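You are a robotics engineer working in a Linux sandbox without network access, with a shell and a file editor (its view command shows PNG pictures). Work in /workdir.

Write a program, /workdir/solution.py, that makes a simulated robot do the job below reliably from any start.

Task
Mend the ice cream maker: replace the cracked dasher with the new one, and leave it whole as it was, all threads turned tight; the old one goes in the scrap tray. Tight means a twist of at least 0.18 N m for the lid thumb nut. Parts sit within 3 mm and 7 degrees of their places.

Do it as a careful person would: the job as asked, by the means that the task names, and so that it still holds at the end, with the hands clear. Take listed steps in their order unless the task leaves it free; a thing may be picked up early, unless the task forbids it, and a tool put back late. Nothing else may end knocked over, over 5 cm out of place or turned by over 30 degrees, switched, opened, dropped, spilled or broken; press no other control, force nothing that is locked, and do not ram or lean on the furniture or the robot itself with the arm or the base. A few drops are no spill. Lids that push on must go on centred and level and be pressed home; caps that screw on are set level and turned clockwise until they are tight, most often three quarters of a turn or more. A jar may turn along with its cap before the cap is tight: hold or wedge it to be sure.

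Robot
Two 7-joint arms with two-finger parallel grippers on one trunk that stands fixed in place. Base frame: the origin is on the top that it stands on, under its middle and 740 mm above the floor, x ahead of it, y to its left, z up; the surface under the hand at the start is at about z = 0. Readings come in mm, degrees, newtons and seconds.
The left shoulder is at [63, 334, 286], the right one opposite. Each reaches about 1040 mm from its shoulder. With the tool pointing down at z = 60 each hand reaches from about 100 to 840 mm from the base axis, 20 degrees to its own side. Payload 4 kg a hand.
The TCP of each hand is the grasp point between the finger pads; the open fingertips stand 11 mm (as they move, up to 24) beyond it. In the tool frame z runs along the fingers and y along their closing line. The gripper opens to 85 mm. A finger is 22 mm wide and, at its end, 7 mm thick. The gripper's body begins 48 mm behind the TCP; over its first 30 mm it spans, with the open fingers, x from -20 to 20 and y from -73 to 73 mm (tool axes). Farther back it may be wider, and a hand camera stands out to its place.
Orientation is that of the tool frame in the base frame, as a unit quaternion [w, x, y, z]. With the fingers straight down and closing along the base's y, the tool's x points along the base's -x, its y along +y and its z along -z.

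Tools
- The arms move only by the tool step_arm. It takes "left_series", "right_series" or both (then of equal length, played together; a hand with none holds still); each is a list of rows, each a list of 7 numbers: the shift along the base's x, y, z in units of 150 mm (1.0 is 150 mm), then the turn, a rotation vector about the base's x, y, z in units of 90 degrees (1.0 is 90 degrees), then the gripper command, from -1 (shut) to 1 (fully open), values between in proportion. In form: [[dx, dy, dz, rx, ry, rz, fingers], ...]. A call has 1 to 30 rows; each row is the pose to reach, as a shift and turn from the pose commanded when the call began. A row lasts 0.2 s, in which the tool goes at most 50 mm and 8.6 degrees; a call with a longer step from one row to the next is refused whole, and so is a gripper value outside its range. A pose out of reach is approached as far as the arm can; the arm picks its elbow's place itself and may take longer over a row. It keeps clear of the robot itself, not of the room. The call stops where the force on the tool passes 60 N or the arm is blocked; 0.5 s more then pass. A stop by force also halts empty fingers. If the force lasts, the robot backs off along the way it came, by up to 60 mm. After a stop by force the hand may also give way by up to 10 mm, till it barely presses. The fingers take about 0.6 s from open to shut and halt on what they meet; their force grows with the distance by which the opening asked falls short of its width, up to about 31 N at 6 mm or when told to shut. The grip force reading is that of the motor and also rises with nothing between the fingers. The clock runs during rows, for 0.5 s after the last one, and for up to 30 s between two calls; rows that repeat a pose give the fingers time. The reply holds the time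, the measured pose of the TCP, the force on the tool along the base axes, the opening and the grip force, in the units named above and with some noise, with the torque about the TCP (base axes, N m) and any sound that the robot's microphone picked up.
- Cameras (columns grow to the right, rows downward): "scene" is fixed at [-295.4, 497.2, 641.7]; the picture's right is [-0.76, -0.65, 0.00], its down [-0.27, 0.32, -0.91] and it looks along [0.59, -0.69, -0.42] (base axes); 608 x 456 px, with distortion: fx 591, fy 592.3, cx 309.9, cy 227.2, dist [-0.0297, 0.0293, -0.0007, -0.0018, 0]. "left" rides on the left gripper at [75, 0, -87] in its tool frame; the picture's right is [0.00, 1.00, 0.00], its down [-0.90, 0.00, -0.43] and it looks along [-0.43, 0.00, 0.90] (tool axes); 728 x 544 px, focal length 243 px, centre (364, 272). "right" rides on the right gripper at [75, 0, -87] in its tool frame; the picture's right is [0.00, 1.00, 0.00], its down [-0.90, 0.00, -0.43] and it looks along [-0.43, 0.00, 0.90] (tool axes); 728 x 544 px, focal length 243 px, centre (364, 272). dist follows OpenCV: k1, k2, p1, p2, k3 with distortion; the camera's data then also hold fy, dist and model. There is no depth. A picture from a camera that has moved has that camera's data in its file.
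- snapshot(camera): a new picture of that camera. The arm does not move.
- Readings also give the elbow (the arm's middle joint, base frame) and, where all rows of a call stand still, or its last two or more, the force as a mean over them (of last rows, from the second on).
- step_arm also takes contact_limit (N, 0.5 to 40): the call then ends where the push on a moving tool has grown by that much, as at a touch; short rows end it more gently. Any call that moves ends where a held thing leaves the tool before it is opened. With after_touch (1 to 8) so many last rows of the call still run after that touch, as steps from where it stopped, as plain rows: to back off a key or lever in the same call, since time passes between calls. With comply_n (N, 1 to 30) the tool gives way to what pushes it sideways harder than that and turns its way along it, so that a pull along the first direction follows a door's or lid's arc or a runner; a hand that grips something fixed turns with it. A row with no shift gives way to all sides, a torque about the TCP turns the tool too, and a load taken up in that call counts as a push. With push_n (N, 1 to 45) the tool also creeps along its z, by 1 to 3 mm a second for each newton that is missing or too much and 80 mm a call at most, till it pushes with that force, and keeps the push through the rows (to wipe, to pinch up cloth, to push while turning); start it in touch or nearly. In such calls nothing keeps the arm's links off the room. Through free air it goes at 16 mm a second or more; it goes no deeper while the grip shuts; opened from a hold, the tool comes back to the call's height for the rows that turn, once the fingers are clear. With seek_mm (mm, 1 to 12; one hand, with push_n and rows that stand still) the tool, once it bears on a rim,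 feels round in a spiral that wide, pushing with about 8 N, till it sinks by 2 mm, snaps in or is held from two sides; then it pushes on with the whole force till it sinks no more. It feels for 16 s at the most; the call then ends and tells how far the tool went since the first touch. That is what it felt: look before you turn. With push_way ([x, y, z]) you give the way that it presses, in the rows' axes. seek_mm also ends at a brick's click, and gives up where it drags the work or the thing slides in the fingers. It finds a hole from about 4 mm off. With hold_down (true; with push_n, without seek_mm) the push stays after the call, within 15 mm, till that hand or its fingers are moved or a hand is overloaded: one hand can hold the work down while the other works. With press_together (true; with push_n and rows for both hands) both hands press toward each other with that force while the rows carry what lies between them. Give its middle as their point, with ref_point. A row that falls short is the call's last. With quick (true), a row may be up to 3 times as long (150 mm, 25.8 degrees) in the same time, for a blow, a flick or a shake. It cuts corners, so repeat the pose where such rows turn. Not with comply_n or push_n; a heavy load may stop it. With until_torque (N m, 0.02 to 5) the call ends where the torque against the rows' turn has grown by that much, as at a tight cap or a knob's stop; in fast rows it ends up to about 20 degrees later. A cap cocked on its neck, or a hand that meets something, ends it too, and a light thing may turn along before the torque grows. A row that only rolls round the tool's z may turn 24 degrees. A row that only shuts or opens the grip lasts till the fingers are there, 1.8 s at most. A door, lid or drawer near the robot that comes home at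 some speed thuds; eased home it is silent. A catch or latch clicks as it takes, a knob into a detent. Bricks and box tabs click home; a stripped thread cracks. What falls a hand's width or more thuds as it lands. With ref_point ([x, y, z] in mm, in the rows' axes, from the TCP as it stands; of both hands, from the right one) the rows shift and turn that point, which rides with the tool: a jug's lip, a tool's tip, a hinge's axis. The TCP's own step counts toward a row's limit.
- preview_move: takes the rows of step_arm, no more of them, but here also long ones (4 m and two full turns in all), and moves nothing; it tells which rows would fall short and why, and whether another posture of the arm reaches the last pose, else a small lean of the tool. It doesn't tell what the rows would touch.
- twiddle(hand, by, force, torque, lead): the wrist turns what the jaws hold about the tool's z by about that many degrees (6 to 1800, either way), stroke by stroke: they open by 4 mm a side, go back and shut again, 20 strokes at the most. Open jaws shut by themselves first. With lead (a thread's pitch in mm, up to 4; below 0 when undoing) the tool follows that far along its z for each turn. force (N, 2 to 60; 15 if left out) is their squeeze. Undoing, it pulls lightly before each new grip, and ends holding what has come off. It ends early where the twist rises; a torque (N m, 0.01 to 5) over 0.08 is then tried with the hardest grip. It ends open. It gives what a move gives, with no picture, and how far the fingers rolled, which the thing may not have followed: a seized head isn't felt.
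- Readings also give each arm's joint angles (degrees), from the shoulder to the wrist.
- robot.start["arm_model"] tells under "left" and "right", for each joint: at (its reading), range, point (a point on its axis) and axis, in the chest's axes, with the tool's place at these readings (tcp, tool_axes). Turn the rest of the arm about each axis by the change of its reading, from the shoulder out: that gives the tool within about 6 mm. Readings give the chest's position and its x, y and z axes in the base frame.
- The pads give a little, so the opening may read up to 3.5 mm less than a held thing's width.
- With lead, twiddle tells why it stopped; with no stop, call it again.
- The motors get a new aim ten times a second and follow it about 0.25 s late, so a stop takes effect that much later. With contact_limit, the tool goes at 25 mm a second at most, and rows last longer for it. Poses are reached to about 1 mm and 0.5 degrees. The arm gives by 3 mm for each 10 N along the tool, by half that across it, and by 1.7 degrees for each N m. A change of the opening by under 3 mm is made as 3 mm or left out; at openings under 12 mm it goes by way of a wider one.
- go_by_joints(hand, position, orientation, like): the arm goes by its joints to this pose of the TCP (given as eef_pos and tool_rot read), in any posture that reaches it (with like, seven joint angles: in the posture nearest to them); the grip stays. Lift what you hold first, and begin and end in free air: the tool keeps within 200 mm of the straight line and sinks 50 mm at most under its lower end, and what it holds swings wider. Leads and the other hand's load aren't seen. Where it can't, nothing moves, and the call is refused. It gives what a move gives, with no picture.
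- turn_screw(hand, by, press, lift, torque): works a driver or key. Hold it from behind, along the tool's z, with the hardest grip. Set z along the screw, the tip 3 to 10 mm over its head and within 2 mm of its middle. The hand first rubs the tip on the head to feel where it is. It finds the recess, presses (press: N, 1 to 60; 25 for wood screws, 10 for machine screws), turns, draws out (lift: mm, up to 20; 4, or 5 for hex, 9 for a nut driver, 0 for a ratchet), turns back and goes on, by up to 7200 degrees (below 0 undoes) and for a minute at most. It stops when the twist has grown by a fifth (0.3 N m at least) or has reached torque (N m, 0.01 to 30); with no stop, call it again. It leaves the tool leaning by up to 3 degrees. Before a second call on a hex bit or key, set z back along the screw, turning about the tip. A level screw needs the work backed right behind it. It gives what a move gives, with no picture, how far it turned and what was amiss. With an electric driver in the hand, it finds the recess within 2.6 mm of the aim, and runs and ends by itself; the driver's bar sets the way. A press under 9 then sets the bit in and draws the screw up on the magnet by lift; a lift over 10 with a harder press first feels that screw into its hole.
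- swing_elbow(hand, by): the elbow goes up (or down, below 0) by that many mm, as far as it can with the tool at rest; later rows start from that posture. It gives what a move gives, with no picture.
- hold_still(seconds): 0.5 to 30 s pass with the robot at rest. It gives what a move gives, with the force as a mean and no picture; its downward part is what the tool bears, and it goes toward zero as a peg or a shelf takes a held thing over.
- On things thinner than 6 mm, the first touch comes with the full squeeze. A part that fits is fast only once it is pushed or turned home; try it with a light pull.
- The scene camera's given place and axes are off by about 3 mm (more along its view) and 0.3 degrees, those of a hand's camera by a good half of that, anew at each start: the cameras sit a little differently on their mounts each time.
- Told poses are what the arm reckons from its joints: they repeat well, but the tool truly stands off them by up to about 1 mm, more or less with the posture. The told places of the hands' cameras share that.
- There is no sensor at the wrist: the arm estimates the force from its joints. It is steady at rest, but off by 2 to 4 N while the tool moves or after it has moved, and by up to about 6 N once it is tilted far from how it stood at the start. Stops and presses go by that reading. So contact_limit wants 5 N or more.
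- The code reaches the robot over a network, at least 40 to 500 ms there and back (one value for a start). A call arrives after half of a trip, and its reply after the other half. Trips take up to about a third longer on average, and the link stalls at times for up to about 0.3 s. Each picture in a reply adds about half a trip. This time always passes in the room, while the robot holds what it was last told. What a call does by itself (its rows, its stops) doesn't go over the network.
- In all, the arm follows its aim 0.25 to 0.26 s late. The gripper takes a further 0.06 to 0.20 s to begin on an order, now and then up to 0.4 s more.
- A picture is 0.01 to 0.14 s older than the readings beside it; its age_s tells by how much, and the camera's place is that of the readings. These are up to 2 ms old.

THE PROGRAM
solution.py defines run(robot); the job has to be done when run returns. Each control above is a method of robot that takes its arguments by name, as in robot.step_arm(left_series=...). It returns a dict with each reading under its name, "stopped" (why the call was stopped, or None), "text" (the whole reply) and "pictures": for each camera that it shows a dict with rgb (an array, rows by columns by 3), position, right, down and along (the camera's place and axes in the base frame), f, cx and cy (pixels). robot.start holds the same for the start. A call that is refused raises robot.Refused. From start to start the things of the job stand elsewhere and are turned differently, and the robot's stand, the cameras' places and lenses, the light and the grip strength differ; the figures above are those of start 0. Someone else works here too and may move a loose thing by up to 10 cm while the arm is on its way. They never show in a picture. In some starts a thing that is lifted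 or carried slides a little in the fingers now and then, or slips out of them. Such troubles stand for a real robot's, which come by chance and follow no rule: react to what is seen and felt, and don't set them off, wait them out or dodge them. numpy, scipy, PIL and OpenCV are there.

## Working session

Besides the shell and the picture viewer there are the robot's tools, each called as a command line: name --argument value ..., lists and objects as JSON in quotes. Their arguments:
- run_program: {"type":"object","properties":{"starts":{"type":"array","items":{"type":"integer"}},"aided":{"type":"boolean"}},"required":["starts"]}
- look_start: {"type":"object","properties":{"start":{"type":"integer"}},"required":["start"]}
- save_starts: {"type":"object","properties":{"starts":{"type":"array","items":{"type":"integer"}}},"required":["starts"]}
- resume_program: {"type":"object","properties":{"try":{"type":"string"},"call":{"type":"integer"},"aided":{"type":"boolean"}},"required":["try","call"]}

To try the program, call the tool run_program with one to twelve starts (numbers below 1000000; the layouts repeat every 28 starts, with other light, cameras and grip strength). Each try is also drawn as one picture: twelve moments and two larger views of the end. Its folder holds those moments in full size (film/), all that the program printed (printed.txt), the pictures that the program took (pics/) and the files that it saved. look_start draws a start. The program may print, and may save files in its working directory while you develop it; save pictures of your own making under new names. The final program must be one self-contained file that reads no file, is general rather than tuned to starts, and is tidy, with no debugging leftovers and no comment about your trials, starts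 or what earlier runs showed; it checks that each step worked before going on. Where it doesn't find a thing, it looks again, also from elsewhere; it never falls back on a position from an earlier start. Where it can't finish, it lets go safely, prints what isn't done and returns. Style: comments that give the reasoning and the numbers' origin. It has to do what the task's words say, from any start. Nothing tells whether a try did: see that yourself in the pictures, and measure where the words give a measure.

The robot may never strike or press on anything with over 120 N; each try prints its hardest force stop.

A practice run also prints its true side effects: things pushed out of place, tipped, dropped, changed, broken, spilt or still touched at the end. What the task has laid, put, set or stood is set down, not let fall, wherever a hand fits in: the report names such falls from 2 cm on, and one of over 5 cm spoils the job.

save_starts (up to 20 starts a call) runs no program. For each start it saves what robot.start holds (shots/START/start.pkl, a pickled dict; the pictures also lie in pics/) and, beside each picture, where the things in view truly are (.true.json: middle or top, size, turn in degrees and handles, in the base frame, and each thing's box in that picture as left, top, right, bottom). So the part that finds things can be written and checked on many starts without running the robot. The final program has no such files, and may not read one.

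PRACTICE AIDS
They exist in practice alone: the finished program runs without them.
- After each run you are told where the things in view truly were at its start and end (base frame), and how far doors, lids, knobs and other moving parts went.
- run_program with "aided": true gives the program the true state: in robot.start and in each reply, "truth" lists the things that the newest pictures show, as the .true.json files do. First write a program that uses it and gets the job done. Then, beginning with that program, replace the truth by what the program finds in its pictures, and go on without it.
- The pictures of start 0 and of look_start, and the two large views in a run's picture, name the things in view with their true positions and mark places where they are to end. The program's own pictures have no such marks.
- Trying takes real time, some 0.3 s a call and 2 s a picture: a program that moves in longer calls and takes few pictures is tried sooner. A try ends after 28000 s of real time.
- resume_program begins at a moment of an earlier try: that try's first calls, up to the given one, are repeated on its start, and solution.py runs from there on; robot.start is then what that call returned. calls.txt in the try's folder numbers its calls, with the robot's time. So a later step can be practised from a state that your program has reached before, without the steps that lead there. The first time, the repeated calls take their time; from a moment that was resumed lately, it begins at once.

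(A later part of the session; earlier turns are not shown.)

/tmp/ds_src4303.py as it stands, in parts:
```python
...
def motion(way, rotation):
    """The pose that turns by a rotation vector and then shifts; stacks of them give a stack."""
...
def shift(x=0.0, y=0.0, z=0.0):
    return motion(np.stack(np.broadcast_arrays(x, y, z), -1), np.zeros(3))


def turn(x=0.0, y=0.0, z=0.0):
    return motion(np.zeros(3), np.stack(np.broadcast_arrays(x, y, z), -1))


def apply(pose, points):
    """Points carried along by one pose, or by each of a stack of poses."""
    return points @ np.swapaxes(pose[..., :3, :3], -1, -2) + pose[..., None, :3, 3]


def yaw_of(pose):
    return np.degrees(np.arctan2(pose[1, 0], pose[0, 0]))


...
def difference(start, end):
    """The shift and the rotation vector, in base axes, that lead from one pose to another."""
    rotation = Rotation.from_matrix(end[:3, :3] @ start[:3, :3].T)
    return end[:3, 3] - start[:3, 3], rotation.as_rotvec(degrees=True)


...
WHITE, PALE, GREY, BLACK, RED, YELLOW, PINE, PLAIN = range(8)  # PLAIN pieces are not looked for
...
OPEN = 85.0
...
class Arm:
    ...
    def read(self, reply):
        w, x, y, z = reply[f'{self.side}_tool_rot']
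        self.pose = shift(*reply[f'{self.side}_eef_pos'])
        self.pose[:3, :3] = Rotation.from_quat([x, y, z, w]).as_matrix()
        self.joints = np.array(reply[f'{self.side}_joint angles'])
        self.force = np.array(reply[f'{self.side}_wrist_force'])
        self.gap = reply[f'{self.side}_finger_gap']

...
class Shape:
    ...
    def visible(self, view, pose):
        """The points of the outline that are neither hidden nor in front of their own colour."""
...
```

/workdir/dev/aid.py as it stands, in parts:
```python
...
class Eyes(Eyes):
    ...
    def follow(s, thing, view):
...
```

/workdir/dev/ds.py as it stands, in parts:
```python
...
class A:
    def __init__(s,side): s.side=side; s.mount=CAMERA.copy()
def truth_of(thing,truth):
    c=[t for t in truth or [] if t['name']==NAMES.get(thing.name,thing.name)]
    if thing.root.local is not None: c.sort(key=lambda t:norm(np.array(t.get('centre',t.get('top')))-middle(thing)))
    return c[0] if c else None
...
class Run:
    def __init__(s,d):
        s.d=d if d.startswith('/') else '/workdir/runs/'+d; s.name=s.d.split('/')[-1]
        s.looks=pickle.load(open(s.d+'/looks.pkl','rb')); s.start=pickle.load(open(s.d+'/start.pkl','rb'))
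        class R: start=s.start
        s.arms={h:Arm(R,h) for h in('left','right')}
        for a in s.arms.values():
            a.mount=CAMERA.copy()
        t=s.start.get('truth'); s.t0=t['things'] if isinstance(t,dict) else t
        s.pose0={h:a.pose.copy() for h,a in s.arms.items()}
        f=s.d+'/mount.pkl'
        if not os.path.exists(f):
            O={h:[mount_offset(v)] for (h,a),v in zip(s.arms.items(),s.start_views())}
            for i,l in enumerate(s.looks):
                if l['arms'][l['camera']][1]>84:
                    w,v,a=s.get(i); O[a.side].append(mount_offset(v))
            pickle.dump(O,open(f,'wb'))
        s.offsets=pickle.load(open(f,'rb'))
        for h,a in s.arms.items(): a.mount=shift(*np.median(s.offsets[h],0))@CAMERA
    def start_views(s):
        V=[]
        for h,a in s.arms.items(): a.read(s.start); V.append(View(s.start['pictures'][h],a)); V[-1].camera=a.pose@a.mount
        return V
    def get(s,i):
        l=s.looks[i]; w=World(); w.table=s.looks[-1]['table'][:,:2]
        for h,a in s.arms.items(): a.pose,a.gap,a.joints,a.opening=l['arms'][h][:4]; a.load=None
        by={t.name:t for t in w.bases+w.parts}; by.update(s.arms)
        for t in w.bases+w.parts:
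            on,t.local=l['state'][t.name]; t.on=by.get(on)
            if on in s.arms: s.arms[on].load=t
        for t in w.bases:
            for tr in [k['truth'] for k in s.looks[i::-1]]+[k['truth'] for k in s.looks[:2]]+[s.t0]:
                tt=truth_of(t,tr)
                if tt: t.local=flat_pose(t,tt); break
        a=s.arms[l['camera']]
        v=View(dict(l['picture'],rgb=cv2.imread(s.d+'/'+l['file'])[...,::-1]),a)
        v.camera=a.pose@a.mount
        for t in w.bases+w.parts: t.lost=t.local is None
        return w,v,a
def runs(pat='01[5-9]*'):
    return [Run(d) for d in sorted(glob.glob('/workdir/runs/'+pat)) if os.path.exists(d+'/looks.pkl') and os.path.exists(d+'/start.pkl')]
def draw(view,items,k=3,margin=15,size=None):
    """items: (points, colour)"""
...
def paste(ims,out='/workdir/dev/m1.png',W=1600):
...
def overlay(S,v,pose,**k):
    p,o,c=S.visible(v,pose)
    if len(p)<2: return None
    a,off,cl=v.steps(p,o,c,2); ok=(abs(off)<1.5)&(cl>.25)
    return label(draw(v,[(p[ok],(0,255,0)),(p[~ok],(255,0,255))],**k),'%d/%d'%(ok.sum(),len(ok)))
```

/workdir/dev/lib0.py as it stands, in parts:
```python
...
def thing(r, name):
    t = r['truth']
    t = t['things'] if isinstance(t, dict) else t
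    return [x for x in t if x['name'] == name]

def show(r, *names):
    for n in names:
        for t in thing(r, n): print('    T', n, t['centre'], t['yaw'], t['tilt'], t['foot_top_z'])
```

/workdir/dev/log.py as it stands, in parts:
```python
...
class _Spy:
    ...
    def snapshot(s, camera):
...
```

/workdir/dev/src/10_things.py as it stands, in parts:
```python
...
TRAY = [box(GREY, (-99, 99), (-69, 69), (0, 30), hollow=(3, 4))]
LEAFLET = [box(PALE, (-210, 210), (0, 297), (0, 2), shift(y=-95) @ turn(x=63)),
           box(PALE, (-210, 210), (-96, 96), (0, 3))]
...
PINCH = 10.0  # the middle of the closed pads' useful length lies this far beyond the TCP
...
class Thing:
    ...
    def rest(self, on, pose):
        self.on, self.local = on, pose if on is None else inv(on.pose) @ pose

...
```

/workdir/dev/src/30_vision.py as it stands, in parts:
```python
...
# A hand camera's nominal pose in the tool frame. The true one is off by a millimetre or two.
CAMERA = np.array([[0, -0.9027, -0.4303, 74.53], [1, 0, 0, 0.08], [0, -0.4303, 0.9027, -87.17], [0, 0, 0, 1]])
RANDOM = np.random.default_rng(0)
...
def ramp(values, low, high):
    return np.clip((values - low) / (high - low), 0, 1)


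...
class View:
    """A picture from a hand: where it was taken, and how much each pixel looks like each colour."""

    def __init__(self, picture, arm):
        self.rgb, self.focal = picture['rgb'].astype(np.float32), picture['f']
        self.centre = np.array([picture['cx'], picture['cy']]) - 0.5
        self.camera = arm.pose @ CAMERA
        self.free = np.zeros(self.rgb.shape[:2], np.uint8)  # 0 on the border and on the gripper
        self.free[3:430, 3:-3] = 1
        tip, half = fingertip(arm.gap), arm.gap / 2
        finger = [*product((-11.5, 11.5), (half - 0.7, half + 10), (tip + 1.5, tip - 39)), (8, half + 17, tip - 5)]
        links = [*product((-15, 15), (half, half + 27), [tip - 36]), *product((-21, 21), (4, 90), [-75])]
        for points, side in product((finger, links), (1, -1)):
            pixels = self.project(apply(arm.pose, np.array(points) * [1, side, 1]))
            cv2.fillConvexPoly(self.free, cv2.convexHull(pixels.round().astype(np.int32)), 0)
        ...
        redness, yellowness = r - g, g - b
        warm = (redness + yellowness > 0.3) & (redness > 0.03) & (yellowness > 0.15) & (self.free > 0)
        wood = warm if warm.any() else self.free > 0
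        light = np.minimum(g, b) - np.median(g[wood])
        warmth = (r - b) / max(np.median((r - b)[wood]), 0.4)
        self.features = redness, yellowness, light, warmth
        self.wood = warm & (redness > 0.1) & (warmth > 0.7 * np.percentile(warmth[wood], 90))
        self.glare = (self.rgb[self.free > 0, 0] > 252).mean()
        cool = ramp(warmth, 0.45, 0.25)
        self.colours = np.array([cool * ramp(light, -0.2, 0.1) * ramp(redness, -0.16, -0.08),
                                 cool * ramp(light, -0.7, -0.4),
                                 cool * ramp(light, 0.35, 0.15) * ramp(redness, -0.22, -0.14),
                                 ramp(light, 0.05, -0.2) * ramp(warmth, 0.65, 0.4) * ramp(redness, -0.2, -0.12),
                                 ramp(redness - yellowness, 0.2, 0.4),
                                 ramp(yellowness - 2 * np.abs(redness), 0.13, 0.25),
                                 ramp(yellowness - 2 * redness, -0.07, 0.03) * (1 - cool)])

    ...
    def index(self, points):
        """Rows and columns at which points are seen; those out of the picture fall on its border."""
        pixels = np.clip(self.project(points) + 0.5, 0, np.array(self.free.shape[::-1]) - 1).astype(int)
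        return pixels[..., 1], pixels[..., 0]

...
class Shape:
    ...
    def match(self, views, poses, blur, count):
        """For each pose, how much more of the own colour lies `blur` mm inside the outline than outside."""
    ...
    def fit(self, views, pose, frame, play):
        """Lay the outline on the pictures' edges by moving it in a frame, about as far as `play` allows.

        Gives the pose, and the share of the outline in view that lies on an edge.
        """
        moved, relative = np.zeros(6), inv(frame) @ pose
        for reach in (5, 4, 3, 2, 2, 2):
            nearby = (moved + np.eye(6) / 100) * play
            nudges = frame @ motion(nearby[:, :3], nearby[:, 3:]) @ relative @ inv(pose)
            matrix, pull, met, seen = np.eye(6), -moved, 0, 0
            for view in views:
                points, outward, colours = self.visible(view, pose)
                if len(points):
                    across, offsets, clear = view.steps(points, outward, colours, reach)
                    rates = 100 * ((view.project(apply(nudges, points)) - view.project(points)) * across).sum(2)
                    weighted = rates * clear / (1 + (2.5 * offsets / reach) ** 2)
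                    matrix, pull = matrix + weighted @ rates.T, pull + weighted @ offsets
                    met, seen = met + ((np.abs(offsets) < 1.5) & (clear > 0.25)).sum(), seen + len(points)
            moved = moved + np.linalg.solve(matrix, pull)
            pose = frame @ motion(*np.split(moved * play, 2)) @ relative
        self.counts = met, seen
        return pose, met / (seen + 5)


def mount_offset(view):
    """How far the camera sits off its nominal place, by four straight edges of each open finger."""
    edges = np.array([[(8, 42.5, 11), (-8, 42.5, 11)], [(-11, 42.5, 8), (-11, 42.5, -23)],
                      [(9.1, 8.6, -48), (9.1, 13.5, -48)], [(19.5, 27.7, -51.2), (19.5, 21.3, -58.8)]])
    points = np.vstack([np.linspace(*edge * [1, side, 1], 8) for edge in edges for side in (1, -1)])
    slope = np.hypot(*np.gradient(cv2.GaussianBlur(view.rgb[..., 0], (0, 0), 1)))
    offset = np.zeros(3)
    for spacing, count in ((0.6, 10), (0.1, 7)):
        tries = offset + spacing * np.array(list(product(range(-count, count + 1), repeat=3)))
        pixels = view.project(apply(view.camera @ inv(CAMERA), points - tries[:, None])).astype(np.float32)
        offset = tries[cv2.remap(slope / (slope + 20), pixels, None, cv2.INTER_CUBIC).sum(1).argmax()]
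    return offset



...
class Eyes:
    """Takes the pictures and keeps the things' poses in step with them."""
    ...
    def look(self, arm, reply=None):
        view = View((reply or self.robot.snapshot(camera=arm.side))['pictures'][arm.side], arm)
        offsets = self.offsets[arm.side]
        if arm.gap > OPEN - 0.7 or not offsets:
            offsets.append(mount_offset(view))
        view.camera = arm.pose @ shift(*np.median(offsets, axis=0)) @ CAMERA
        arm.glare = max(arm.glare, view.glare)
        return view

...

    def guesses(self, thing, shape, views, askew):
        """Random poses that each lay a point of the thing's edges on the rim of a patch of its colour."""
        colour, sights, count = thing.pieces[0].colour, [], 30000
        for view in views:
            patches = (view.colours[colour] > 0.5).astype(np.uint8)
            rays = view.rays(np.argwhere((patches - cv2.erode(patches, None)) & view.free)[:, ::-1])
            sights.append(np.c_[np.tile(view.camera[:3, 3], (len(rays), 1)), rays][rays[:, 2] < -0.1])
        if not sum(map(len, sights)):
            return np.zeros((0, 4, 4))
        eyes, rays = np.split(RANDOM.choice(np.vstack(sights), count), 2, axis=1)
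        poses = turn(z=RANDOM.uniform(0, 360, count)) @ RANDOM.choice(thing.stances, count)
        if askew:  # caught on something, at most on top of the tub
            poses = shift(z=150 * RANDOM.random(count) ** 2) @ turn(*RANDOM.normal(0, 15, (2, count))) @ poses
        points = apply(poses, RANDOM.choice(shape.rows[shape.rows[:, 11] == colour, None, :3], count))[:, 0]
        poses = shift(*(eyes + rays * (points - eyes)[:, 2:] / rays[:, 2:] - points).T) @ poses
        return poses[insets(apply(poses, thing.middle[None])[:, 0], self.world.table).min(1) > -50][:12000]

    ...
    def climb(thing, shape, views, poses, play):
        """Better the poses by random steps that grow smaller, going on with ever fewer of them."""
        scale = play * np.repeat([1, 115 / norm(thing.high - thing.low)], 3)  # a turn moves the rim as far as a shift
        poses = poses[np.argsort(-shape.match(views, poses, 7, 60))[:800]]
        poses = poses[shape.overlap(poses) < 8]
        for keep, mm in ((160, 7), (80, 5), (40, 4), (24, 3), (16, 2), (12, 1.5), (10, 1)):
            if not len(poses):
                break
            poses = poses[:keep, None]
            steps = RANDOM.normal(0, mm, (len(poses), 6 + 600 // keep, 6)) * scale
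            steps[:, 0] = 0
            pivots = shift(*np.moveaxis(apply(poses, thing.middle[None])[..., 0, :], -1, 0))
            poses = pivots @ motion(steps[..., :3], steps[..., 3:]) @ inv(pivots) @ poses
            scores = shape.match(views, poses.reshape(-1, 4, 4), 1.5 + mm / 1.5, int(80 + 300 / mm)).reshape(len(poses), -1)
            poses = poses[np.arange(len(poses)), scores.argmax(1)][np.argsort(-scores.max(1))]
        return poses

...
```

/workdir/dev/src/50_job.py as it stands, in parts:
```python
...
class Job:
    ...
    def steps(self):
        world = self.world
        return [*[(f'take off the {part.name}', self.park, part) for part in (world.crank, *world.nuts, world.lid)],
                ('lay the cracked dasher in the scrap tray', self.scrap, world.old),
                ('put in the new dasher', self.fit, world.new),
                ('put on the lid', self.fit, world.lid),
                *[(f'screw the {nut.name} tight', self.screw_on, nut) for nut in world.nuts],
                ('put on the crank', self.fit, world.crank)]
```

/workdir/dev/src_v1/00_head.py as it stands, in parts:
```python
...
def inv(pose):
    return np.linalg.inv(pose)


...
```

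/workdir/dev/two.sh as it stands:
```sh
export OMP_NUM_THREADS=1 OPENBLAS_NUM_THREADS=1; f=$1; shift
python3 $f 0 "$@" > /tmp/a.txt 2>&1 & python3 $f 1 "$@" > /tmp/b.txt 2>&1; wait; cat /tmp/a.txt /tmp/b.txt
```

```bash
cd /workdir/dev; python3 - <<'E'
s=open('src/10_things.py').read()
s=s.replace("(0, 297), (0, 2), shift(y=-95) @ turn(x=63)","(0, 303), (0, 2), shift(y=-95) @ turn(x=61)")
open('src/10_things.py','w').write(s)
s=open('src/30_vision.py').read()
s=s.replace("(np.abs(offsets) < 1.5)","(np.abs(offsets) < 2)")
s=s.replace('''    def guesses(self''','''    def follow(self, thing, view):
        """Correct a thing's pose by one picture; False if it is not about where it was."""
        if isinstance(thing.on, Arm):  # it can slide and tip between the pads
            frame, play = thing.on.pose @ shift(z=PINCH), np.array([1.5, 0.1, 1.5, 0.2, 3, 1.5])
        elif thing.on in (self.world.tub, self.world.holder):  # a dasher tips and turns on its foot
            frame, play = thing.pose, np.array([1, 1, 0.3, 4, 4, 6])
        else:
            frame, play = shift(*thing.pose[:3, 3]), np.array([4, 4, 0.2, 0, 0, 3])
        shape = self.shape(thing)
        steps = RANDOM.normal(0, 1.2, (3000, 6)) * play
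        poses = frame @ motion(steps[:, :3], steps[:, 3:]) @ inv(frame) @ thing.pose
        pose, share = shape.fit([view], thing.pose, frame, play)
        other, other_share = shape.fit([view], poses[shape.match([view], poses, 3, 200).argmax()], frame, play)
        if other_share > share + 0.05:
            pose, share = other, other_share
        self.share = share, shape.counts
        if share > 0.5:
            thing.rest(thing.on, pose)
        return share > 0.5

    def guesses(self''')
s=s.replace("for keep, mm in ((160, 7), (80, 5),","for keep, mm in ((160, 7), (80, 15), (60, 5),").replace("1.5 + mm / 1.5,","min(1.5 + mm / 1.5, 6),")
open('src/30_vision.py','w').write(s)
E
cat > tfol.py <<'E'
exec(open('/workdir/dev/ds.py').read())
k=int(sys.argv[1]); out=[]
for r in runs()[k::2]:
    for i,l in enumerate(r.looks):
        if i<2 or 'recover' in l['where']: continue
        w,v,a=r.get(i); E=Eyes(None,w); part=[p for p in w.parts if p.name in l['step']][0]; off='take off' in l['step'] or 'lay' in l['step']
        if a.load: L=[part]+([w.tray] if part is w.old else [] if off else [w.tub])
        else: L=[part.root]+([part] if part in(w.old,w.new) else [])
        for t in L:
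            P=t.pose.copy(); ok=E.follow(t,v); F=a.pose@shift(z=PINCH) if t is a.load else P
            d=difference(np.eye(4),inv(F)@t.pose@inv(P)@F)
            if t is not a.load: d=(turn(z=-yaw_of(a.pose))[:3,:3]@F[:3,:3]@d[0],d[1])
            out.append((('off ' if off else 'on ')+part.name[-10:]+(' held' if a.load else ' appr')+': '+t.name[-6:],r.name,i,E.share[0],E.share[1][1],np.r_[d]))
pickle.dump(out,open('/tmp/fol%d.pkl'%k,'wb'))
E
cat > tfol2.py <<'E'
import pickle,numpy as np
np.set_printoptions(suppress=True,precision=1,linewidth=220,floatmode='fixed')
O=sum([pickle.load(open('/tmp/fol%d.pkl'%k,'rb')) for k in(0,1)],[])
for key in dict.fromkeys(o[0] for o in O):
    X=[o for o in O if o[0]==key]; D=np.array([o[5] for o in X]); m=np.median(D,0)
    print('%-28s n%2d share %.2f seen %3d'%(key,len(X),np.median([o[3] for o in X]),np.median([o[4] for o in X])),'med',m,'sd',1.48*np.median(abs(D-m),0))
    for o in X:
        if o[3]<.6 or abs(o[5]-m)[:3].max()>1.8 or abs(o[5]-m)[3:5].max()>3: print('       ',o[1],o[2],'%.2f'%o[3],o[4],o[5])
E
time bash two.sh tfol.py; python3 tfol2.py
```

```text
off crank appr: tub          n21 share 0.90 seen 395 med [-0.4  0.2  0.2  0.0  0.0  0.1] sd [0.5 0.6 0.1 0.0 0.0 0.2]
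        019_start15 2 0.92 387 [-2.4  0.6  0.2  0.0  0.0  0.4]
off crank held: crank        n20 share 0.87 seen  75 med [-0.3 -0.0  0.1  0.0 -1.4  0.0] sd [0.7 0.0 0.4 0.0 1.8 0.2]
        019_start13 3 0.86 78 [-1.3 -0.0  1.2  0.0  2.0  0.2]
off  thumb nut appr: tub     n40 share 0.93 seen 196 med [-0.8  0.0  0.2  0.0  0.0 -0.0] sd [0.4 0.5 0.1 0.0 0.0 0.3]
off  thumb nut held: mb nut  n40 share 0.51 seen  31 med [ 0.0  0.0 -0.0  0.0  0.0 -0.0] sd [0.1 0.0 0.3 0.0 0.0 0.0]
        015_start28 5 0.50 31 [-0.0  0.0 -0.0  0.0 -0.0  0.0]
        016_start35 5 0.36 32 [-0.0 -0.0  0.0 -0.0 -0.0 -0.0]
        016_start35 7 0.42 28 [-0.0  0.0  0.0  0.0 -0.0  0.0]
        017_start10 5 0.49 34 [ 0.0  0.0  0.0 -0.0 -0.0 -0.0]
        017_start10 7 0.49 31 [-0.0  0.0 -0.0 -0.0  0.0 -0.0]
        017_start7 7 0.83 30 [-0.5  0.0 -0.4  0.0  3.9  1.5]
        019_start14 5 0.37 39 [ 0.0  0.0 -0.0 -0.0 -0.0  0.0]
        019_start14 7 0.30 38 [ 0.0  0.0  0.0 -0.0 -0.0  0.0]
        019_start4 7 0.47 31 [ 0.0  0.0  0.0 -0.0 -0.0  0.0]
        019_start6 7 0.41 29 [ 0.0  0.0  0.0 -0.0  0.0  0.0]
        019_start9 7 0.51 32 [-2.2  0.1  0.3  0.1  6.9  0.3]
        016_start31 5 0.47 31 [-0.0  0.0  0.0  0.0 -0.0 -0.0]
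        017_start1 7 0.39 31 [ 0.0  0.0 -0.0  0.0  0.0  0.0]
        017_start11 5 0.44 32 [ 0.0  0.0  0.0 -0.0 -0.0 -0.0]
        017_start11 7 0.46 30 [ 0.0 -0.0  0.0 -0.0  0.0 -0.0]
        017_start4 7 0.56 34 [ 0.1  0.0 -0.6  0.0  0.9 -0.0]
        019_start11 5 0.44 32 [ 0.0  0.0  0.0 -0.0 -0.0  0.0]
        019_start11 7 0.57 30 [-0.2 -0.0  0.2 -0.0  0.2  0.0]
        019_start13 5 0.52 32 [-0.6 -0.0 -0.8  0.0 -0.0 -0.0]
        019_start13 7 0.46 30 [ 0.0  0.0  0.0  0.0 -0.0 -0.0]
        019_start15 5 0.45 28 [-0.0  0.0  0.0  0.0 -0.0 -0.0]
        019_start5 5 0.55 29 [ 0.2 -0.0 -0.2  0.0  0.7 -0.0]
        019_start5 7 0.48 31 [ 0.0  0.0  0.0  0.0 -0.0 -0.0]
        019_start8 5 0.47 31 [-0.0  0.0  0.0  0.0 -0.0 -0.0]
        019_start8 7 0.46 29 [ 0.0 -0.0  0.0  0.0 -0.0 -0.0]
off lid appr: tub            n20 share 0.95 seen 162 med [-0.7  0.5  0.2  0.0  0.0 -0.0] sd [0.5 0.4 0.1 0.0 0.0 0.2]
        017_start1 8 0.95 164 [-0.7 -1.6  0.3  0.0  0.0 -0.8]
off lid held: lid            n18 share 0.94 seen  83 med [-0.6 -0.0 -0.4  0.0 -0.1 -0.0] sd [0.3 0.0 0.1 0.2 0.1 0.2]
off ked dasher appr: tub     n18 share 0.94 seen 102 med [-1.6  0.3 -0.0  0.0  0.0 -0.0] sd [0.8 0.4 0.2 0.0 0.0 0.3]
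        017_start10 10 0.91 49 [ 0.4 -1.1 -0.1  0.0  0.0 -0.2]
off ked dasher appr: dasher  n18 share 0.89 seen 269 med [ 1.8  0.0  0.1  0.5  0.0 -0.0] sd [0.7 0.2 0.1 0.6 0.1 0.1]
off ked dasher held: dasher  n24 share 0.97 seen 399 med [-0.1 -0.0 -0.0  0.0 -0.2  0.1] sd [0.4 0.1 0.5 0.4 0.2 0.1]
        015_start28 12 0.96 399 [-1.3  0.0  0.7  0.4  3.3  0.0]
        015_start28 13 0.96 397 [-1.4 -0.0  0.8  0.4  3.3  0.1]
        015_start28 15 0.97 400 [-1.2 -0.1  0.7  1.2  3.0  1.2]
        015_start28 16 0.98 395 [-1.3 -0.2  0.8  1.3  3.0  1.2]
        017_start10 11 0.74 18 [-4.4 -0.1 -2.7 -0.0  2.6  0.1]
off ked dasher held: p tray  n24 share 0.75 seen  63 med [-0.7 -0.4  0.2  0.0  0.0  0.1] sd [1.0 0.5 0.1 0.0 0.0 0.4]
        015_start28 12 0.58 45 [-1.1 -0.1  0.1  0.0  0.0 -0.4]
        015_start28 16 0.57 46 [-7.1 -0.7 -0.1  0.0  0.0 -0.5]
        017_start1 11 0.76 40 [-8.8  0.2  0.6  0.0  0.0  0.2]
        019_start15 11 0.74 67 [0.9 3.2 0.1 0.0 0.0 0.0]
on new dasher appr: holder   n12 share 0.96 seen 494 med [-0.5  0.1  0.2  0.0  0.0 -0.2] sd [0.3 0.4 0.1 0.0 0.0 0.4]
on new dasher appr: dasher   n12 share 0.97 seen 391 med [ 0.1  0.1  0.2  0.0  0.0 -0.0] sd [0.1 0.1 0.1 0.2 0.1 0.0]
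on new dasher held: dasher   n12 share 0.93 seen 151 med [-0.5 -0.0 -0.3  0.1  0.0  0.2] sd [0.5 0.1 0.3 0.3 0.2 0.4]
on new dasher held: tub      n12 share 0.96 seen 128 med [-0.8  0.2 -0.1  0.0  0.0  0.0] sd [0.8 0.8 0.0 0.0 0.0 0.2]
        017_start1 13 0.96 127 [-0.8 -1.6 -0.1  0.0  0.0 -0.7]
on lid appr: lid             n12 share 0.95 seen 125 med [-0.5  0.2  0.2  0.0  0.0  0.1] sd [0.6 0.5 0.1 0.0 0.0 0.3]
        019_start15 14 0.95 121 [-1.7  2.5  0.0  0.0  0.0  0.4]
on lid held: lid             n17 share 0.93 seen  78 med [-0.6  0.0 -0.4  0.1  0.0  0.0] sd [0.9 0.0 0.3 0.1 0.2 0.2]
        019_start12 16 0.96 113 [-1.7 -0.0 -0.7  0.1  9.0  0.2]
        019_start12 17 0.96 114 [-2.3 -0.0 -0.3  0.0 14.7  0.3]
        019_start12 18 0.82 116 [-3.9  0.2  0.5  0.2 21.7  0.6]
        019_start12 19 0.91 119 [-2.9  0.1 -0.3  0.1 25.4  0.6]
        019_start12 20 0.46 113 [-0.0  0.0  0.0  0.0  0.0 -0.0]
on lid held: tub             n17 share 0.95 seen 107 med [-0.9  0.5 -0.2  0.0  0.0 -0.1] sd [0.6 0.8 0.1 0.0 0.0 0.1]
        017_start1 15 0.94 104 [-0.5 -1.9 -0.1  0.0  0.0 -0.8]
on  thumb nut appr: mb nut   n24 share 0.66 seen  45 med [-0.3  0.1  0.0  0.0  0.0 -0.0] sd [0.6 0.3 0.0 0.0 0.0 0.1]
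        019_start13 18 0.59 47 [-1.0  0.3  0.0  0.0  0.0 -0.1]
        019_start13 19 0.00 45 [ 0.0 -0.0  0.0  0.0  0.0  0.0]
on  thumb nut held: mb nut   n22 share 0.84 seen  30 med [-0.2 -0.0 -0.6  0.0  0.9  0.0] sd [0.4 0.0 0.2 0.0 0.4 0.0]
        019_start15 19 0.79 29 [-1.8  0.2  1.6 -0.1  2.1  2.4]
on  thumb nut held: tub      n22 share 0.92 seen 135 med [-0.6  0.1  0.1  0.0  0.0  0.0] sd [0.6 0.5 0.1 0.0 0.0 0.3]
        017_start1 19 0.82 195 [-0.5 -2.2  0.2  0.0  0.0 -0.3]
on crank appr: crank         n11 share 0.94 seen 126 med [-0.4  0.2  0.1  0.0  0.0  0.1] sd [0.5 0.8 0.1 0.0 0.0 0.2]
        019_start13 22 0.51 132 [-0.2 -0.4  0.0  0.0  0.0  1.5]
on crank held: crank         n16 share 0.86 seen  65 med [-0.5 -0.0 -0.0  0.0 -2.1 -0.0] sd [0.7 0.0 0.5 0.0 2.6 0.5]
        019_start13 23 0.61 52 [ -3.5   0.2  -3.6  -0.4 -10.8  -0.5]
        019_start13 24 0.71 53 [ -2.9  -0.2  -4.1  -0.1 -13.5  -0.4]
        019_start13 25 0.80 51 [ -0.3   0.1  -5.7   0.1 -18.2  -0.9]
        019_start13 26 0.47 63 [ 0.0 -0.0 -0.0  0.0  0.0  0.0]
        019_start13 27 0.26 68 [-0.0  0.0 -0.0  0.0 -0.0 -0.0]
        019_start13 28 0.47 63 [ 0.0  0.0  0.0  0.0 -0.0 -0.0]
on crank held: tub           n16 share 0.92 seen 177 med [-0.4  0.4  0.1  0.0  0.0  0.0] sd [0.4 0.5 0.0 0.0 0.0 0.2]
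real	0m47.256s
user	1m27.730s
sys	0m1.329s
```

```bash
cd /workdir/dev; cat > t1.py <<'E'
exec(open('/workdir/dev/ds.py').read())
ims=[]
for n,i,nm in(('019_start14',7,2),('016_start35',5,1),('019_start9',7,2),('019_start13',18,2),('019_start5',16,1),('019_start5',17,1),('019_start5',3,0),('019_start4',21,0),('017_start10',11,4)):
    r=Run(n); w,v,a=r.get(i); t=w.parts[nm]; E=Eyes(None,w); E.follow(t,v); S=E.shape(t)
    ims.append(overlay(S,v,t.pose,size=250,margin=12))
    if nm in(1,2):
        v.rgb=np.dstack([v.colours[BLACK]*255]*3); ims.append(draw(v,[(S.visible(v,t.pose)[0],(255,0,0))],size=250,margin=12))
paste(ims,W=1560)
E
python3 t1.py
```

```text
(no output)
```

View /workdir/dev/m1.png

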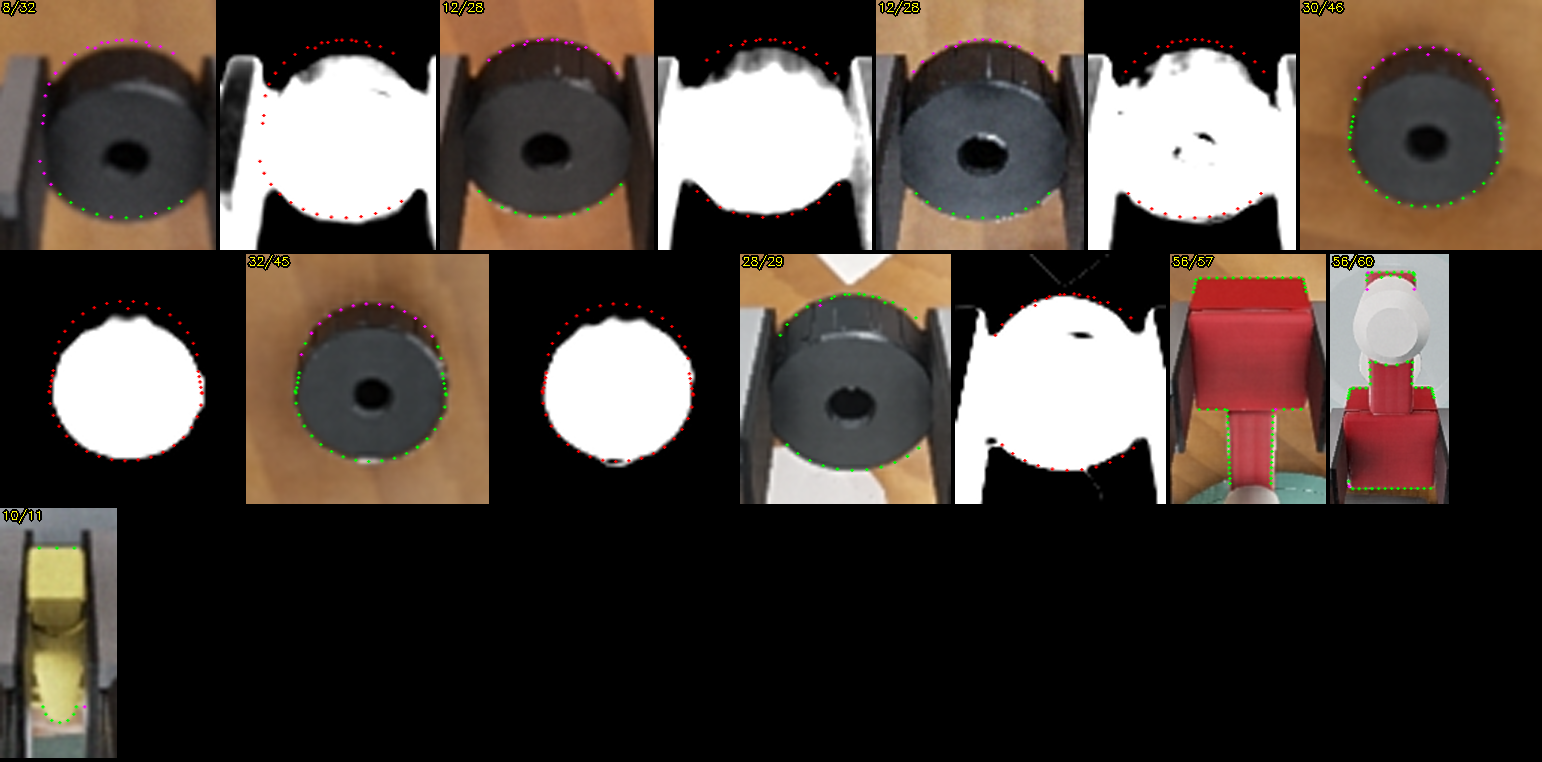

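```bash
cd /workdir/dev; python3 - <<'E'
s=open('src/30_vision.py').read()
s=s.replace('''                                 ramp(light, 0.05, -0.2) * ramp(warmth, 0.65, 0.4) * ramp(redness, -0.2, -0.12),
''','''                                 np.maximum(cool * ramp(light, 0.05, -0.2), dark) * ramp(redness, -0.2, -0.12),
''')
s=s.replace('''        cool = ramp(warmth, 0.45, 0.25)
''','''        cool, dark = ramp(warmth, 0.5, 0.28), ramp(r - np.median(r[wood]), -0.65, -0.9)
''')
s=s.replace("def __init__(self, picture, arm):","def __init__(self, picture, arm, offset):").replace("self.camera = arm.pose @ CAMERA","self.camera = arm.pose @ shift(*offset) @ CAMERA")
a=s.index("        view = View((reply"); b=s.index("        arm.glare = max")
s=s[:a]+'''        picture, offsets = (reply or self.robot.snapshot(camera=arm.side))['pictures'][arm.side], self.offsets[arm.side]
        if arm.gap > OPEN - 0.7 or not offsets:
            offsets.append(mount_offset(View(picture, arm, np.zeros(3))))
        view = View(picture, arm, np.median(offsets, axis=0))
'''+s[b:]
s=s.replace("met + ((np.abs(offsets) < 2) & (clear > 0.25)).sum()","met + ((clear > 0.25) / (1 + (offsets / 2) ** 2)).sum()")
s=s.replace("pose, share = shape.fit([view], thing.pose, frame, play)","pose, share = shape.fit([view], thing.pose, frame, play / 4)")
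s=s.replace("share + 0.05:","share + 0.03:")
s=s.replace("74.53]","75]").replace("[1, 0, 0, 0.08]","[1, 0, 0, 0]").replace("-87.17]","-87]")
s=s.replace("[(-11, 42.5, 8), (-11, 42.5, -23)]","[(-10.5, 42.5, 8), (-10.5, 42.5, -23)]").replace("(9.1, 8.6, -48), (9.1, 13.5, -48)","(9.6, 8.6, -48), (9.6, 13.5, -48)").replace("(19.5, 27.7, -51.2), (19.5, 21.3, -58.8)","(20, 27.7, -51.2), (20, 21.3, -58.8)")
s=s.replace("picture['cy']]) - 0.5","picture['cy']]) - CC")
open('src/30_vision.py','w').write(s)
s=open('ds.py').read()
s=s.replace("View(s.start['pictures'][h],a)); V[-1].camera=a.pose@a.mount","View(s.start['pictures'][h],a,a.off))")
s=s.replace("[...,::-1]),a)\n        v.camera=a.pose@a.mount","[...,::-1]),a,a.off)")
s=s.replace("a.mount=CAMERA.copy()\n        t","a.off=np.zeros(3)\n        t").replace("a.mount=shift(*np.median(s.offsets[h],0))@CAMERA","a.off=np.median(s.offsets[h],0)")
s=s.replace("'/mount.pkl'","'/mount%s.pkl'%CC").replace("np.set_printoptions","CC=float(os.environ.get('CC',.5))\nnp.set_printoptions")
open('ds.py','w').write(s)
E
for c in 0.5 0; do export CC=$c; bash two.sh tfol.py; python3 tfol2.py | grep -v '^  '; done
```

```text
off crank appr: tub          n21 share 0.85 seen 394 med [0.0 0.2 0.0 0.0 0.0 0.1] sd [0.5 0.5 0.0 0.0 0.0 0.2]
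off crank held: crank        n20 share 0.84 seen  75 med [-0.0 -0.0 -0.1  0.0 -0.2  0.0] sd [0.3 0.0 0.2 0.0 0.2 0.2]
off  thumb nut appr: tub     n40 share 0.88 seen 197 med [-0.3  0.1  0.0  0.0  0.0 -0.0] sd [0.4 0.4 0.0 0.0 0.0 0.3]
off  thumb nut held: mb nut  n40 share 0.82 seen  30 med [ 0.1 -0.0 -0.0  0.0  0.1 -0.0] sd [0.3 0.0 0.2 0.0 0.2 0.0]
off lid appr: tub            n20 share 0.91 seen 161 med [-0.2  0.4  0.0  0.0  0.0 -0.0] sd [0.4 0.3 0.0 0.0 0.0 0.2]
off lid held: lid            n18 share 0.93 seen  84 med [-0.1  0.0 -0.3  0.0 -0.2 -0.0] sd [0.3 0.0 0.2 0.0 0.3 0.2]
off ked dasher appr: tub     n18 share 0.86 seen 103 med [-1.1  0.3 -0.0  0.0  0.0 -0.0] sd [0.7 0.4 0.0 0.0 0.0 0.3]
off ked dasher appr: dasher  n18 share 0.85 seen 268 med [ 0.5  0.0 -0.0 -0.1  0.1 -0.0] sd [0.2 0.1 0.0 0.2 0.1 0.1]
off ked dasher held: dasher  n24 share 0.93 seen 402 med [ 0.2  0.0  0.1  0.0 -0.2  0.2] sd [0.3 0.0 0.2 0.1 0.1 0.3]
off ked dasher held: p tray  n24 share 0.68 seen  63 med [-0.1 -0.4  0.0  0.0  0.0  0.1] sd [1.1 0.5 0.0 0.0 0.0 0.4]
on new dasher appr: holder   n12 share 0.93 seen 494 med [-0.1  0.1  0.0  0.0  0.0 -0.2] sd [0.3 0.4 0.0 0.0 0.0 0.4]
on new dasher appr: dasher   n12 share 0.95 seen 391 med [ 0.0  0.0  0.0  0.1  0.0 -0.0] sd [0.1 0.1 0.0 0.1 0.1 0.0]
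on new dasher held: dasher   n12 share 0.92 seen 144 med [-0.0 -0.0 -0.3  0.0  0.0  0.2] sd [0.2 0.0 0.3 0.1 0.1 0.5]
on new dasher held: tub      n12 share 0.92 seen 128 med [-0.2  0.2 -0.0  0.0  0.0  0.0] sd [0.7 0.8 0.0 0.0 0.0 0.2]
on lid appr: lid             n12 share 0.90 seen 125 med [-0.1  0.2  0.0  0.0  0.0  0.1] sd [0.5 0.5 0.0 0.0 0.0 0.3]
on lid held: lid             n17 share 0.89 seen  72 med [-0.1 -0.0 -0.3  0.0 -0.1 -0.0] sd [0.6 0.0 0.3 0.0 0.6 0.3]
on lid held: tub             n17 share 0.91 seen 107 med [-0.6  0.4 -0.0  0.0  0.0 -0.1] sd [0.7 0.7 0.0 0.0 0.0 0.1]
on  thumb nut appr: mb nut   n24 share 0.85 seen  45 med [ 0.1  0.1  0.0  0.0  0.0 -0.0] sd [0.5 0.2 0.0 0.0 0.0 0.0]
on  thumb nut held: mb nut   n22 share 0.81 seen  30 med [ 0.0 -0.0 -0.1  0.0  0.1  0.0] sd [0.2 0.0 0.2 0.0 0.1 0.0]
on  thumb nut held: tub      n22 share 0.85 seen 135 med [-0.1  0.1  0.0  0.0  0.0  0.0] sd [0.5 0.5 0.0 0.0 0.0 0.3]
on crank appr: crank         n11 share 0.87 seen 126 med [-0.0  0.2  0.0  0.0  0.0  0.0] sd [0.5 0.5 0.0 0.0 0.0 0.1]
on crank held: crank         n16 share 0.83 seen  61 med [-0.4 -0.0 -0.1  0.0 -0.3 -0.1] sd [0.8 0.0 0.4 0.0 0.5 0.5]
on crank held: tub           n16 share 0.85 seen 177 med [0.1 0.4 0.0 0.0 0.0 0.0] sd [0.5 0.5 0.0 0.0 0.0 0.1]
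off crank appr: tub          n21 share 0.85 seen 395 med [0.3 0.4 0.0 0.0 0.0 0.0] sd [0.5 0.5 0.0 0.0 0.0 0.2]
off crank held: crank        n20 share 0.84 seen  74 med [ 0.1 -0.0 -0.0  0.0 -0.2  0.1] sd [0.3 0.0 0.2 0.0 0.1 0.1]
off  thumb nut appr: tub     n40 share 0.88 seen 197 med [-0.1  0.3  0.0  0.0  0.0 -0.0] sd [0.4 0.4 0.0 0.0 0.0 0.4]
off  thumb nut held: mb nut  n40 share 0.82 seen  30 med [ 0.2 -0.0  0.1  0.0  0.2 -0.0] sd [0.3 0.0 0.2 0.0 0.2 0.0]
off lid appr: tub            n20 share 0.92 seen 162 med [-0.0  0.7  0.0  0.0  0.0 -0.0] sd [0.4 0.4 0.0 0.0 0.0 0.2]
off lid held: lid            n18 share 0.93 seen  84 med [-0.1 -0.0 -0.3  0.0 -0.1 -0.0] sd [0.3 0.0 0.2 0.0 0.2 0.2]
off ked dasher appr: tub     n18 share 0.85 seen 103 med [-0.9  0.4 -0.0  0.0  0.0 -0.0] sd [0.8 0.4 0.0 0.0 0.0 0.3]
off ked dasher appr: dasher  n18 share 0.85 seen 269 med [ 0.5  0.1 -0.0 -0.1  0.1 -0.0] sd [0.3 0.1 0.0 0.2 0.1 0.1]
off ked dasher held: dasher  n24 share 0.93 seen 402 med [ 0.3 -0.0  0.1  0.0 -0.1  0.2] sd [0.3 0.0 0.3 0.1 0.2 0.3]
off ked dasher held: p tray  n24 share 0.67 seen  63 med [ 0.1 -0.2  0.0  0.0  0.0  0.2] sd [1.0 0.4 0.0 0.0 0.0 0.3]
on new dasher appr: holder   n12 share 0.93 seen 492 med [ 0.2  0.3  0.0  0.0  0.0 -0.2] sd [0.2 0.4 0.0 0.0 0.0 0.4]
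on new dasher appr: dasher   n12 share 0.95 seen 391 med [ 0.1  0.1  0.0  0.1  0.1 -0.0] sd [0.1 0.1 0.0 0.1 0.1 0.0]
on new dasher held: dasher   n12 share 0.92 seen 141 med [-0.0 -0.0 -0.1  0.1  0.2  0.3] sd [0.3 0.0 0.3 0.1 0.3 0.6]
on new dasher held: tub      n12 share 0.92 seen 128 med [ 0.2  0.6 -0.0  0.0  0.0  0.0] sd [0.7 0.7 0.0 0.0 0.0 0.2]
on lid appr: lid             n12 share 0.91 seen 125 med [0.1 0.4 0.0 0.0 0.0 0.1] sd [0.5 0.5 0.0 0.0 0.0 0.3]
on lid held: lid             n17 share 0.88 seen  76 med [-0.1 -0.0 -0.2  0.0  0.0 -0.0] sd [0.6 0.0 0.3 0.1 0.4 0.3]
on lid held: tub             n17 share 0.90 seen 107 med [-0.3  0.7 -0.0  0.0  0.0 -0.1] sd [0.6 0.8 0.0 0.0 0.0 0.1]
on  thumb nut appr: mb nut   n24 share 0.85 seen  45 med [ 0.3  0.3  0.0  0.0  0.0 -0.0] sd [0.5 0.3 0.0 0.0 0.0 0.0]
on  thumb nut held: mb nut   n22 share 0.81 seen  30 med [ 0.1 -0.0 -0.0  0.0  0.1  0.0] sd [0.2 0.0 0.1 0.0 0.1 0.0]
on  thumb nut held: tub      n22 share 0.85 seen 135 med [ 0.1  0.3  0.0  0.0  0.0 -0.0] sd [0.6 0.5 0.0 0.0 0.0 0.3]
on crank appr: crank         n11 share 0.87 seen 126 med [0.2 0.4 0.0 0.0 0.0 0.0] sd [0.4 0.6 0.0 0.0 0.0 0.1]
on crank held: crank         n16 share 0.82 seen  61 med [-0.2 -0.0 -0.0  0.0 -0.2  0.0] sd [0.6 0.0 0.2 0.0 0.4 0.6]
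on crank held: tub           n16 share 0.85 seen 176 med [ 0.3  0.6  0.0  0.0  0.0 -0.0] sd [0.4 0.5 0.0 0.0 0.0 0.1]
```

```bash
cd /workdir/dev; sed -i 's/\]\]) - CC/]]) - 0.5/' src/30_vision.py; cat > t1.py <<'E'
exec(open('/workdir/dev/ds.py').read())
for r in runs():
    for i,l in enumerate(r.looks):
        if l['step']=='put on the lid' and 'bring' in l['where']:
            w,v,a=r.get(i); E=Eyes(None,w); t=truth_of(w.new,l['truth']); u=truth_of(w.tub,l['truth'])
            E.follow(w.tub,v); ok=E.follow(w.new,v)
            print(r.name,i,np.subtract(t['centre'],u['centre']),t['yaw']-u['yaw'],t['tilt'],t['foot_top_z'],'|',ok,'%.2f'%E.share[0],E.share[1][1],apply(w.new.local,np.array([[0,0,0],[0,0,152.]]))[:,:2].ravel(),'%.1f'%yaw_of(w.new.local)); break
E
python3 t1.py; grep -A28 'put in the new' ../runs/019_start12/log.txt | tail -12 | cut -c1-170;  grep -A28 'put in the new' ../runs/019_start5/log.txt | tail -14 | cut -c1-170
```

```text
017_start1 15 [ 0.  0. 26.] 0.0 0 [18.0, 170.0] | False 0.00 0 [ 0. -0.  0. -0.] -0.0
017_start10 15 [ 0.  0. 26.] 0.0 0 [18.0, 170.0] | False 0.00 0 [0. 0. 0. 0.] 0.0
017_start7 15 [ 0.  0. 26.] 1.0 0 [18.0, 170.0] | False 0.00 0 [0. 0. 0. 0.] 0.0
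019_start12 15 [  5. -11.  26.] 0.0 9 [17.0, 170.0] | False 0.00 0 [0. 0. 0. 0.] -0.0
019_start13 15 [ 0.  0. 26.] 0.0 0 [18.0, 170.0] | False 0.00 0 [0. 0. 0. 0.] -0.0
019_start14 15 [ 0.  0. 26.] 180.0 0 [18.0, 170.0] | False 0.00 0 [0. 0. 0. 0.] 180.0
019_start15 15 [ 0.  0. 26.] 180.0 0 [18.0, 170.0] | False 0.00 0 [0. 0. 0. 0.] 180.0
019_start4 15 [ 0.  0. 26.] -1.0 0 [18.0, 170.0] | False 0.00 0 [0. 0. 0. 0.] 0.0
019_start5 15 [ 0.  0. 26.] 0.0 0 [18.0, 170.0] | False 0.00 0 [-0.  0. -0.  0.] -0.0
019_start6 15 [ 0.  0. 26.] 0.0 0 [18.0, 170.0] | False 0.00 0 [0. 0. 0. 0.] 0.0
019_start8 15 [ 0.  0. 26.] 0.0 0 [18.0, 170.0] | False 0.00 0 [0. 0. 0. 0.] -0.0
019_start9 15 [ 0.  0. 26.] 0.0 0 [18.0, 170.0] | False 0.00 0 [0. 0. 0. 0.] 0.0
160 332.4 r move<insert<fit [ 283.4 -307.2  285.4] [ -0.1  -0.1 111.3] f [ 2.5 -1.5 -0.3] tz 0.1 gap 10.1 q [  2 -10  -2 119  -1  70 -73]
161 333.2 r move<insert<fit [ 282.9 -306.8  252.1] [ -0.1  -0.1 111.3] f [ 0.1 -1.9 -1. ] tz 0.06 gap 10.1 q [  2  -8  -3 124   0  63 -74]
162 339.5 r feel<insert<fit [ 283.7 -306.9  167.6] [ -0.1  -0.1 111.3] f [ 1.5 -1.5 -1.3] tz 0.05 gap 10.1 q [  2   1  -3 136   0  43 -74]
163 341.8 r feel<insert<fit [ 282.8 -306.7  150.1] [ -0.1  -0.1 111.3] f [ 0.6 -1.3 -1.4] tz -0.01 gap 10.1 q [  2   4  -3 138   0  38 -74] TOUCH
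164 343.2 r jaws<release<fit [ 282.8 -306.7  150. ] [ -0.1  -0.1 111.3] f [ 0.8 -1.5 -1.8] tz -0.01 gap 34.3 q [  2   4  -3 138   0  38 -74]
165 344.5 r release<fit<step2 [ 283.7 -307.1  210.2] [ -0.2  -0.1 111.3] f [ 1.5 -0.9 -2.2] tz -0.1 gap 34.3 q [  2  -4  -3 130   0  54 -74]
==== put on the lid call 165
166 345.8 r travel<go<approach [ 283.  -306.9  250.4] [ -0.2  -0.1 111.3] f [ 1.2 -0.3 -2.6] tz -0.23 gap 34.3 q [  2  -8  -3 125  -1  63 -73]
167 349.3 r swing<travel<go [ 550.4 -571.    95.5] [  0.    0.  135.1] f [ 2.1 -1.7 -1.9] tz 0.06 gap 34.3 q [-26  44   0  82   0  54 -19]
168 350.9 r jaws<approach<take [ 550.  -570.1   95.8] [ -0.    0.1 135.1] f [ 0.1 -1.5 -1.1] tz 0.05 gap 85.0 q [-26  44   0  82   0  54 -19]
169 LOOK look014.png right look<approach<take
   truth - believed lid [1. 1. 0.] [0. 0. 0.] tilt 0
   truth - believed new dasher [0.2 0.4 0.8] [ 0.  -0.   0.2] tilt 0
   truth - believed tub [0. 0. 0.] [0. 0. 0.] tilt 0
149 325.8 r move<insert<fit [ 293.9 -157.2  284.5] [ -0.    0.1 160.8] f [2.5 1.6 1. ] tz 0.14 gap 10.1 q [ 34   0  -2 111   0  69 -56]
150 326.7 r move<insert<fit [ 294.2 -156.9  251.6] [ -0.    0.1 160.8] f [3.6 0.2 1.1] tz 0.2 gap 10.1 q [ 34   2  -2 116   0  62 -56]
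151 333.2 r feel<insert<fit [ 294.4 -157.   167.8] [ -0.    0.2 160.8] f [1.9 0.2 3.7] tz 0.26 gap 10.1 q [ 34  10  -3 126   1  45 -56]
152 335.7 r feel<insert<fit [ 294.1 -157.2  149.7] [ -0.    0.1 160.8] f [2.2 0.5 3. ] tz 0.01 gap 10.1 q [ 34  12  -3 128   1  41 -56] TOUCH
153 337.2 r jaws<release<fit [ 294.2 -157.2  149.7] [ -0.    0.1 160.8] f [2.4 0.5 2.7] tz 0.02 gap 34.4 q [ 34  12  -3 128   1  41 -56]
154 338.6 r release<fit<step2 [ 294.1 -157.1  210. ] [ -0.    0.2 160.8] f [ 1.7  0.8 -0.1] tz 0.01 gap 34.4 q [ 34   5  -3 121   0  54 -56]
==== put on the lid call 154
155 340.0 r travel<go<approach [ 293.5 -157.1  249.9] [ -0.    0.1 160.8] f [1.  1.3 0.3] tz 0.15 gap 34.4 q [ 33   2  -3 116   0  62 -56]
156 344.3 r swing<travel<go [ 460.5 -539.5  174.9] [ -0.1  -0.2 164.8] f [2.4 0.1 0.9] tz 0.1 gap 34.4 q [-27  27   1  97   0  56  13]
157 346.0 r swing<travel<go [ 459.6 -539.9   95.8] [ -0.1  -0.2 164.8] f [2.4 1.6 0.4] tz 0.22 gap 34.4 q [-27  34   1 102  -1  44  13]
158 347.5 r jaws<approach<take [ 459.6 -539.9   96. ] [ -0.1  -0.2 164.8] f [2.4 1.6 0.3] tz 0.22 gap 84.7 q [-27  34   1 102  -1  44  13]
159 LOOK look014.png right look<approach<take
```

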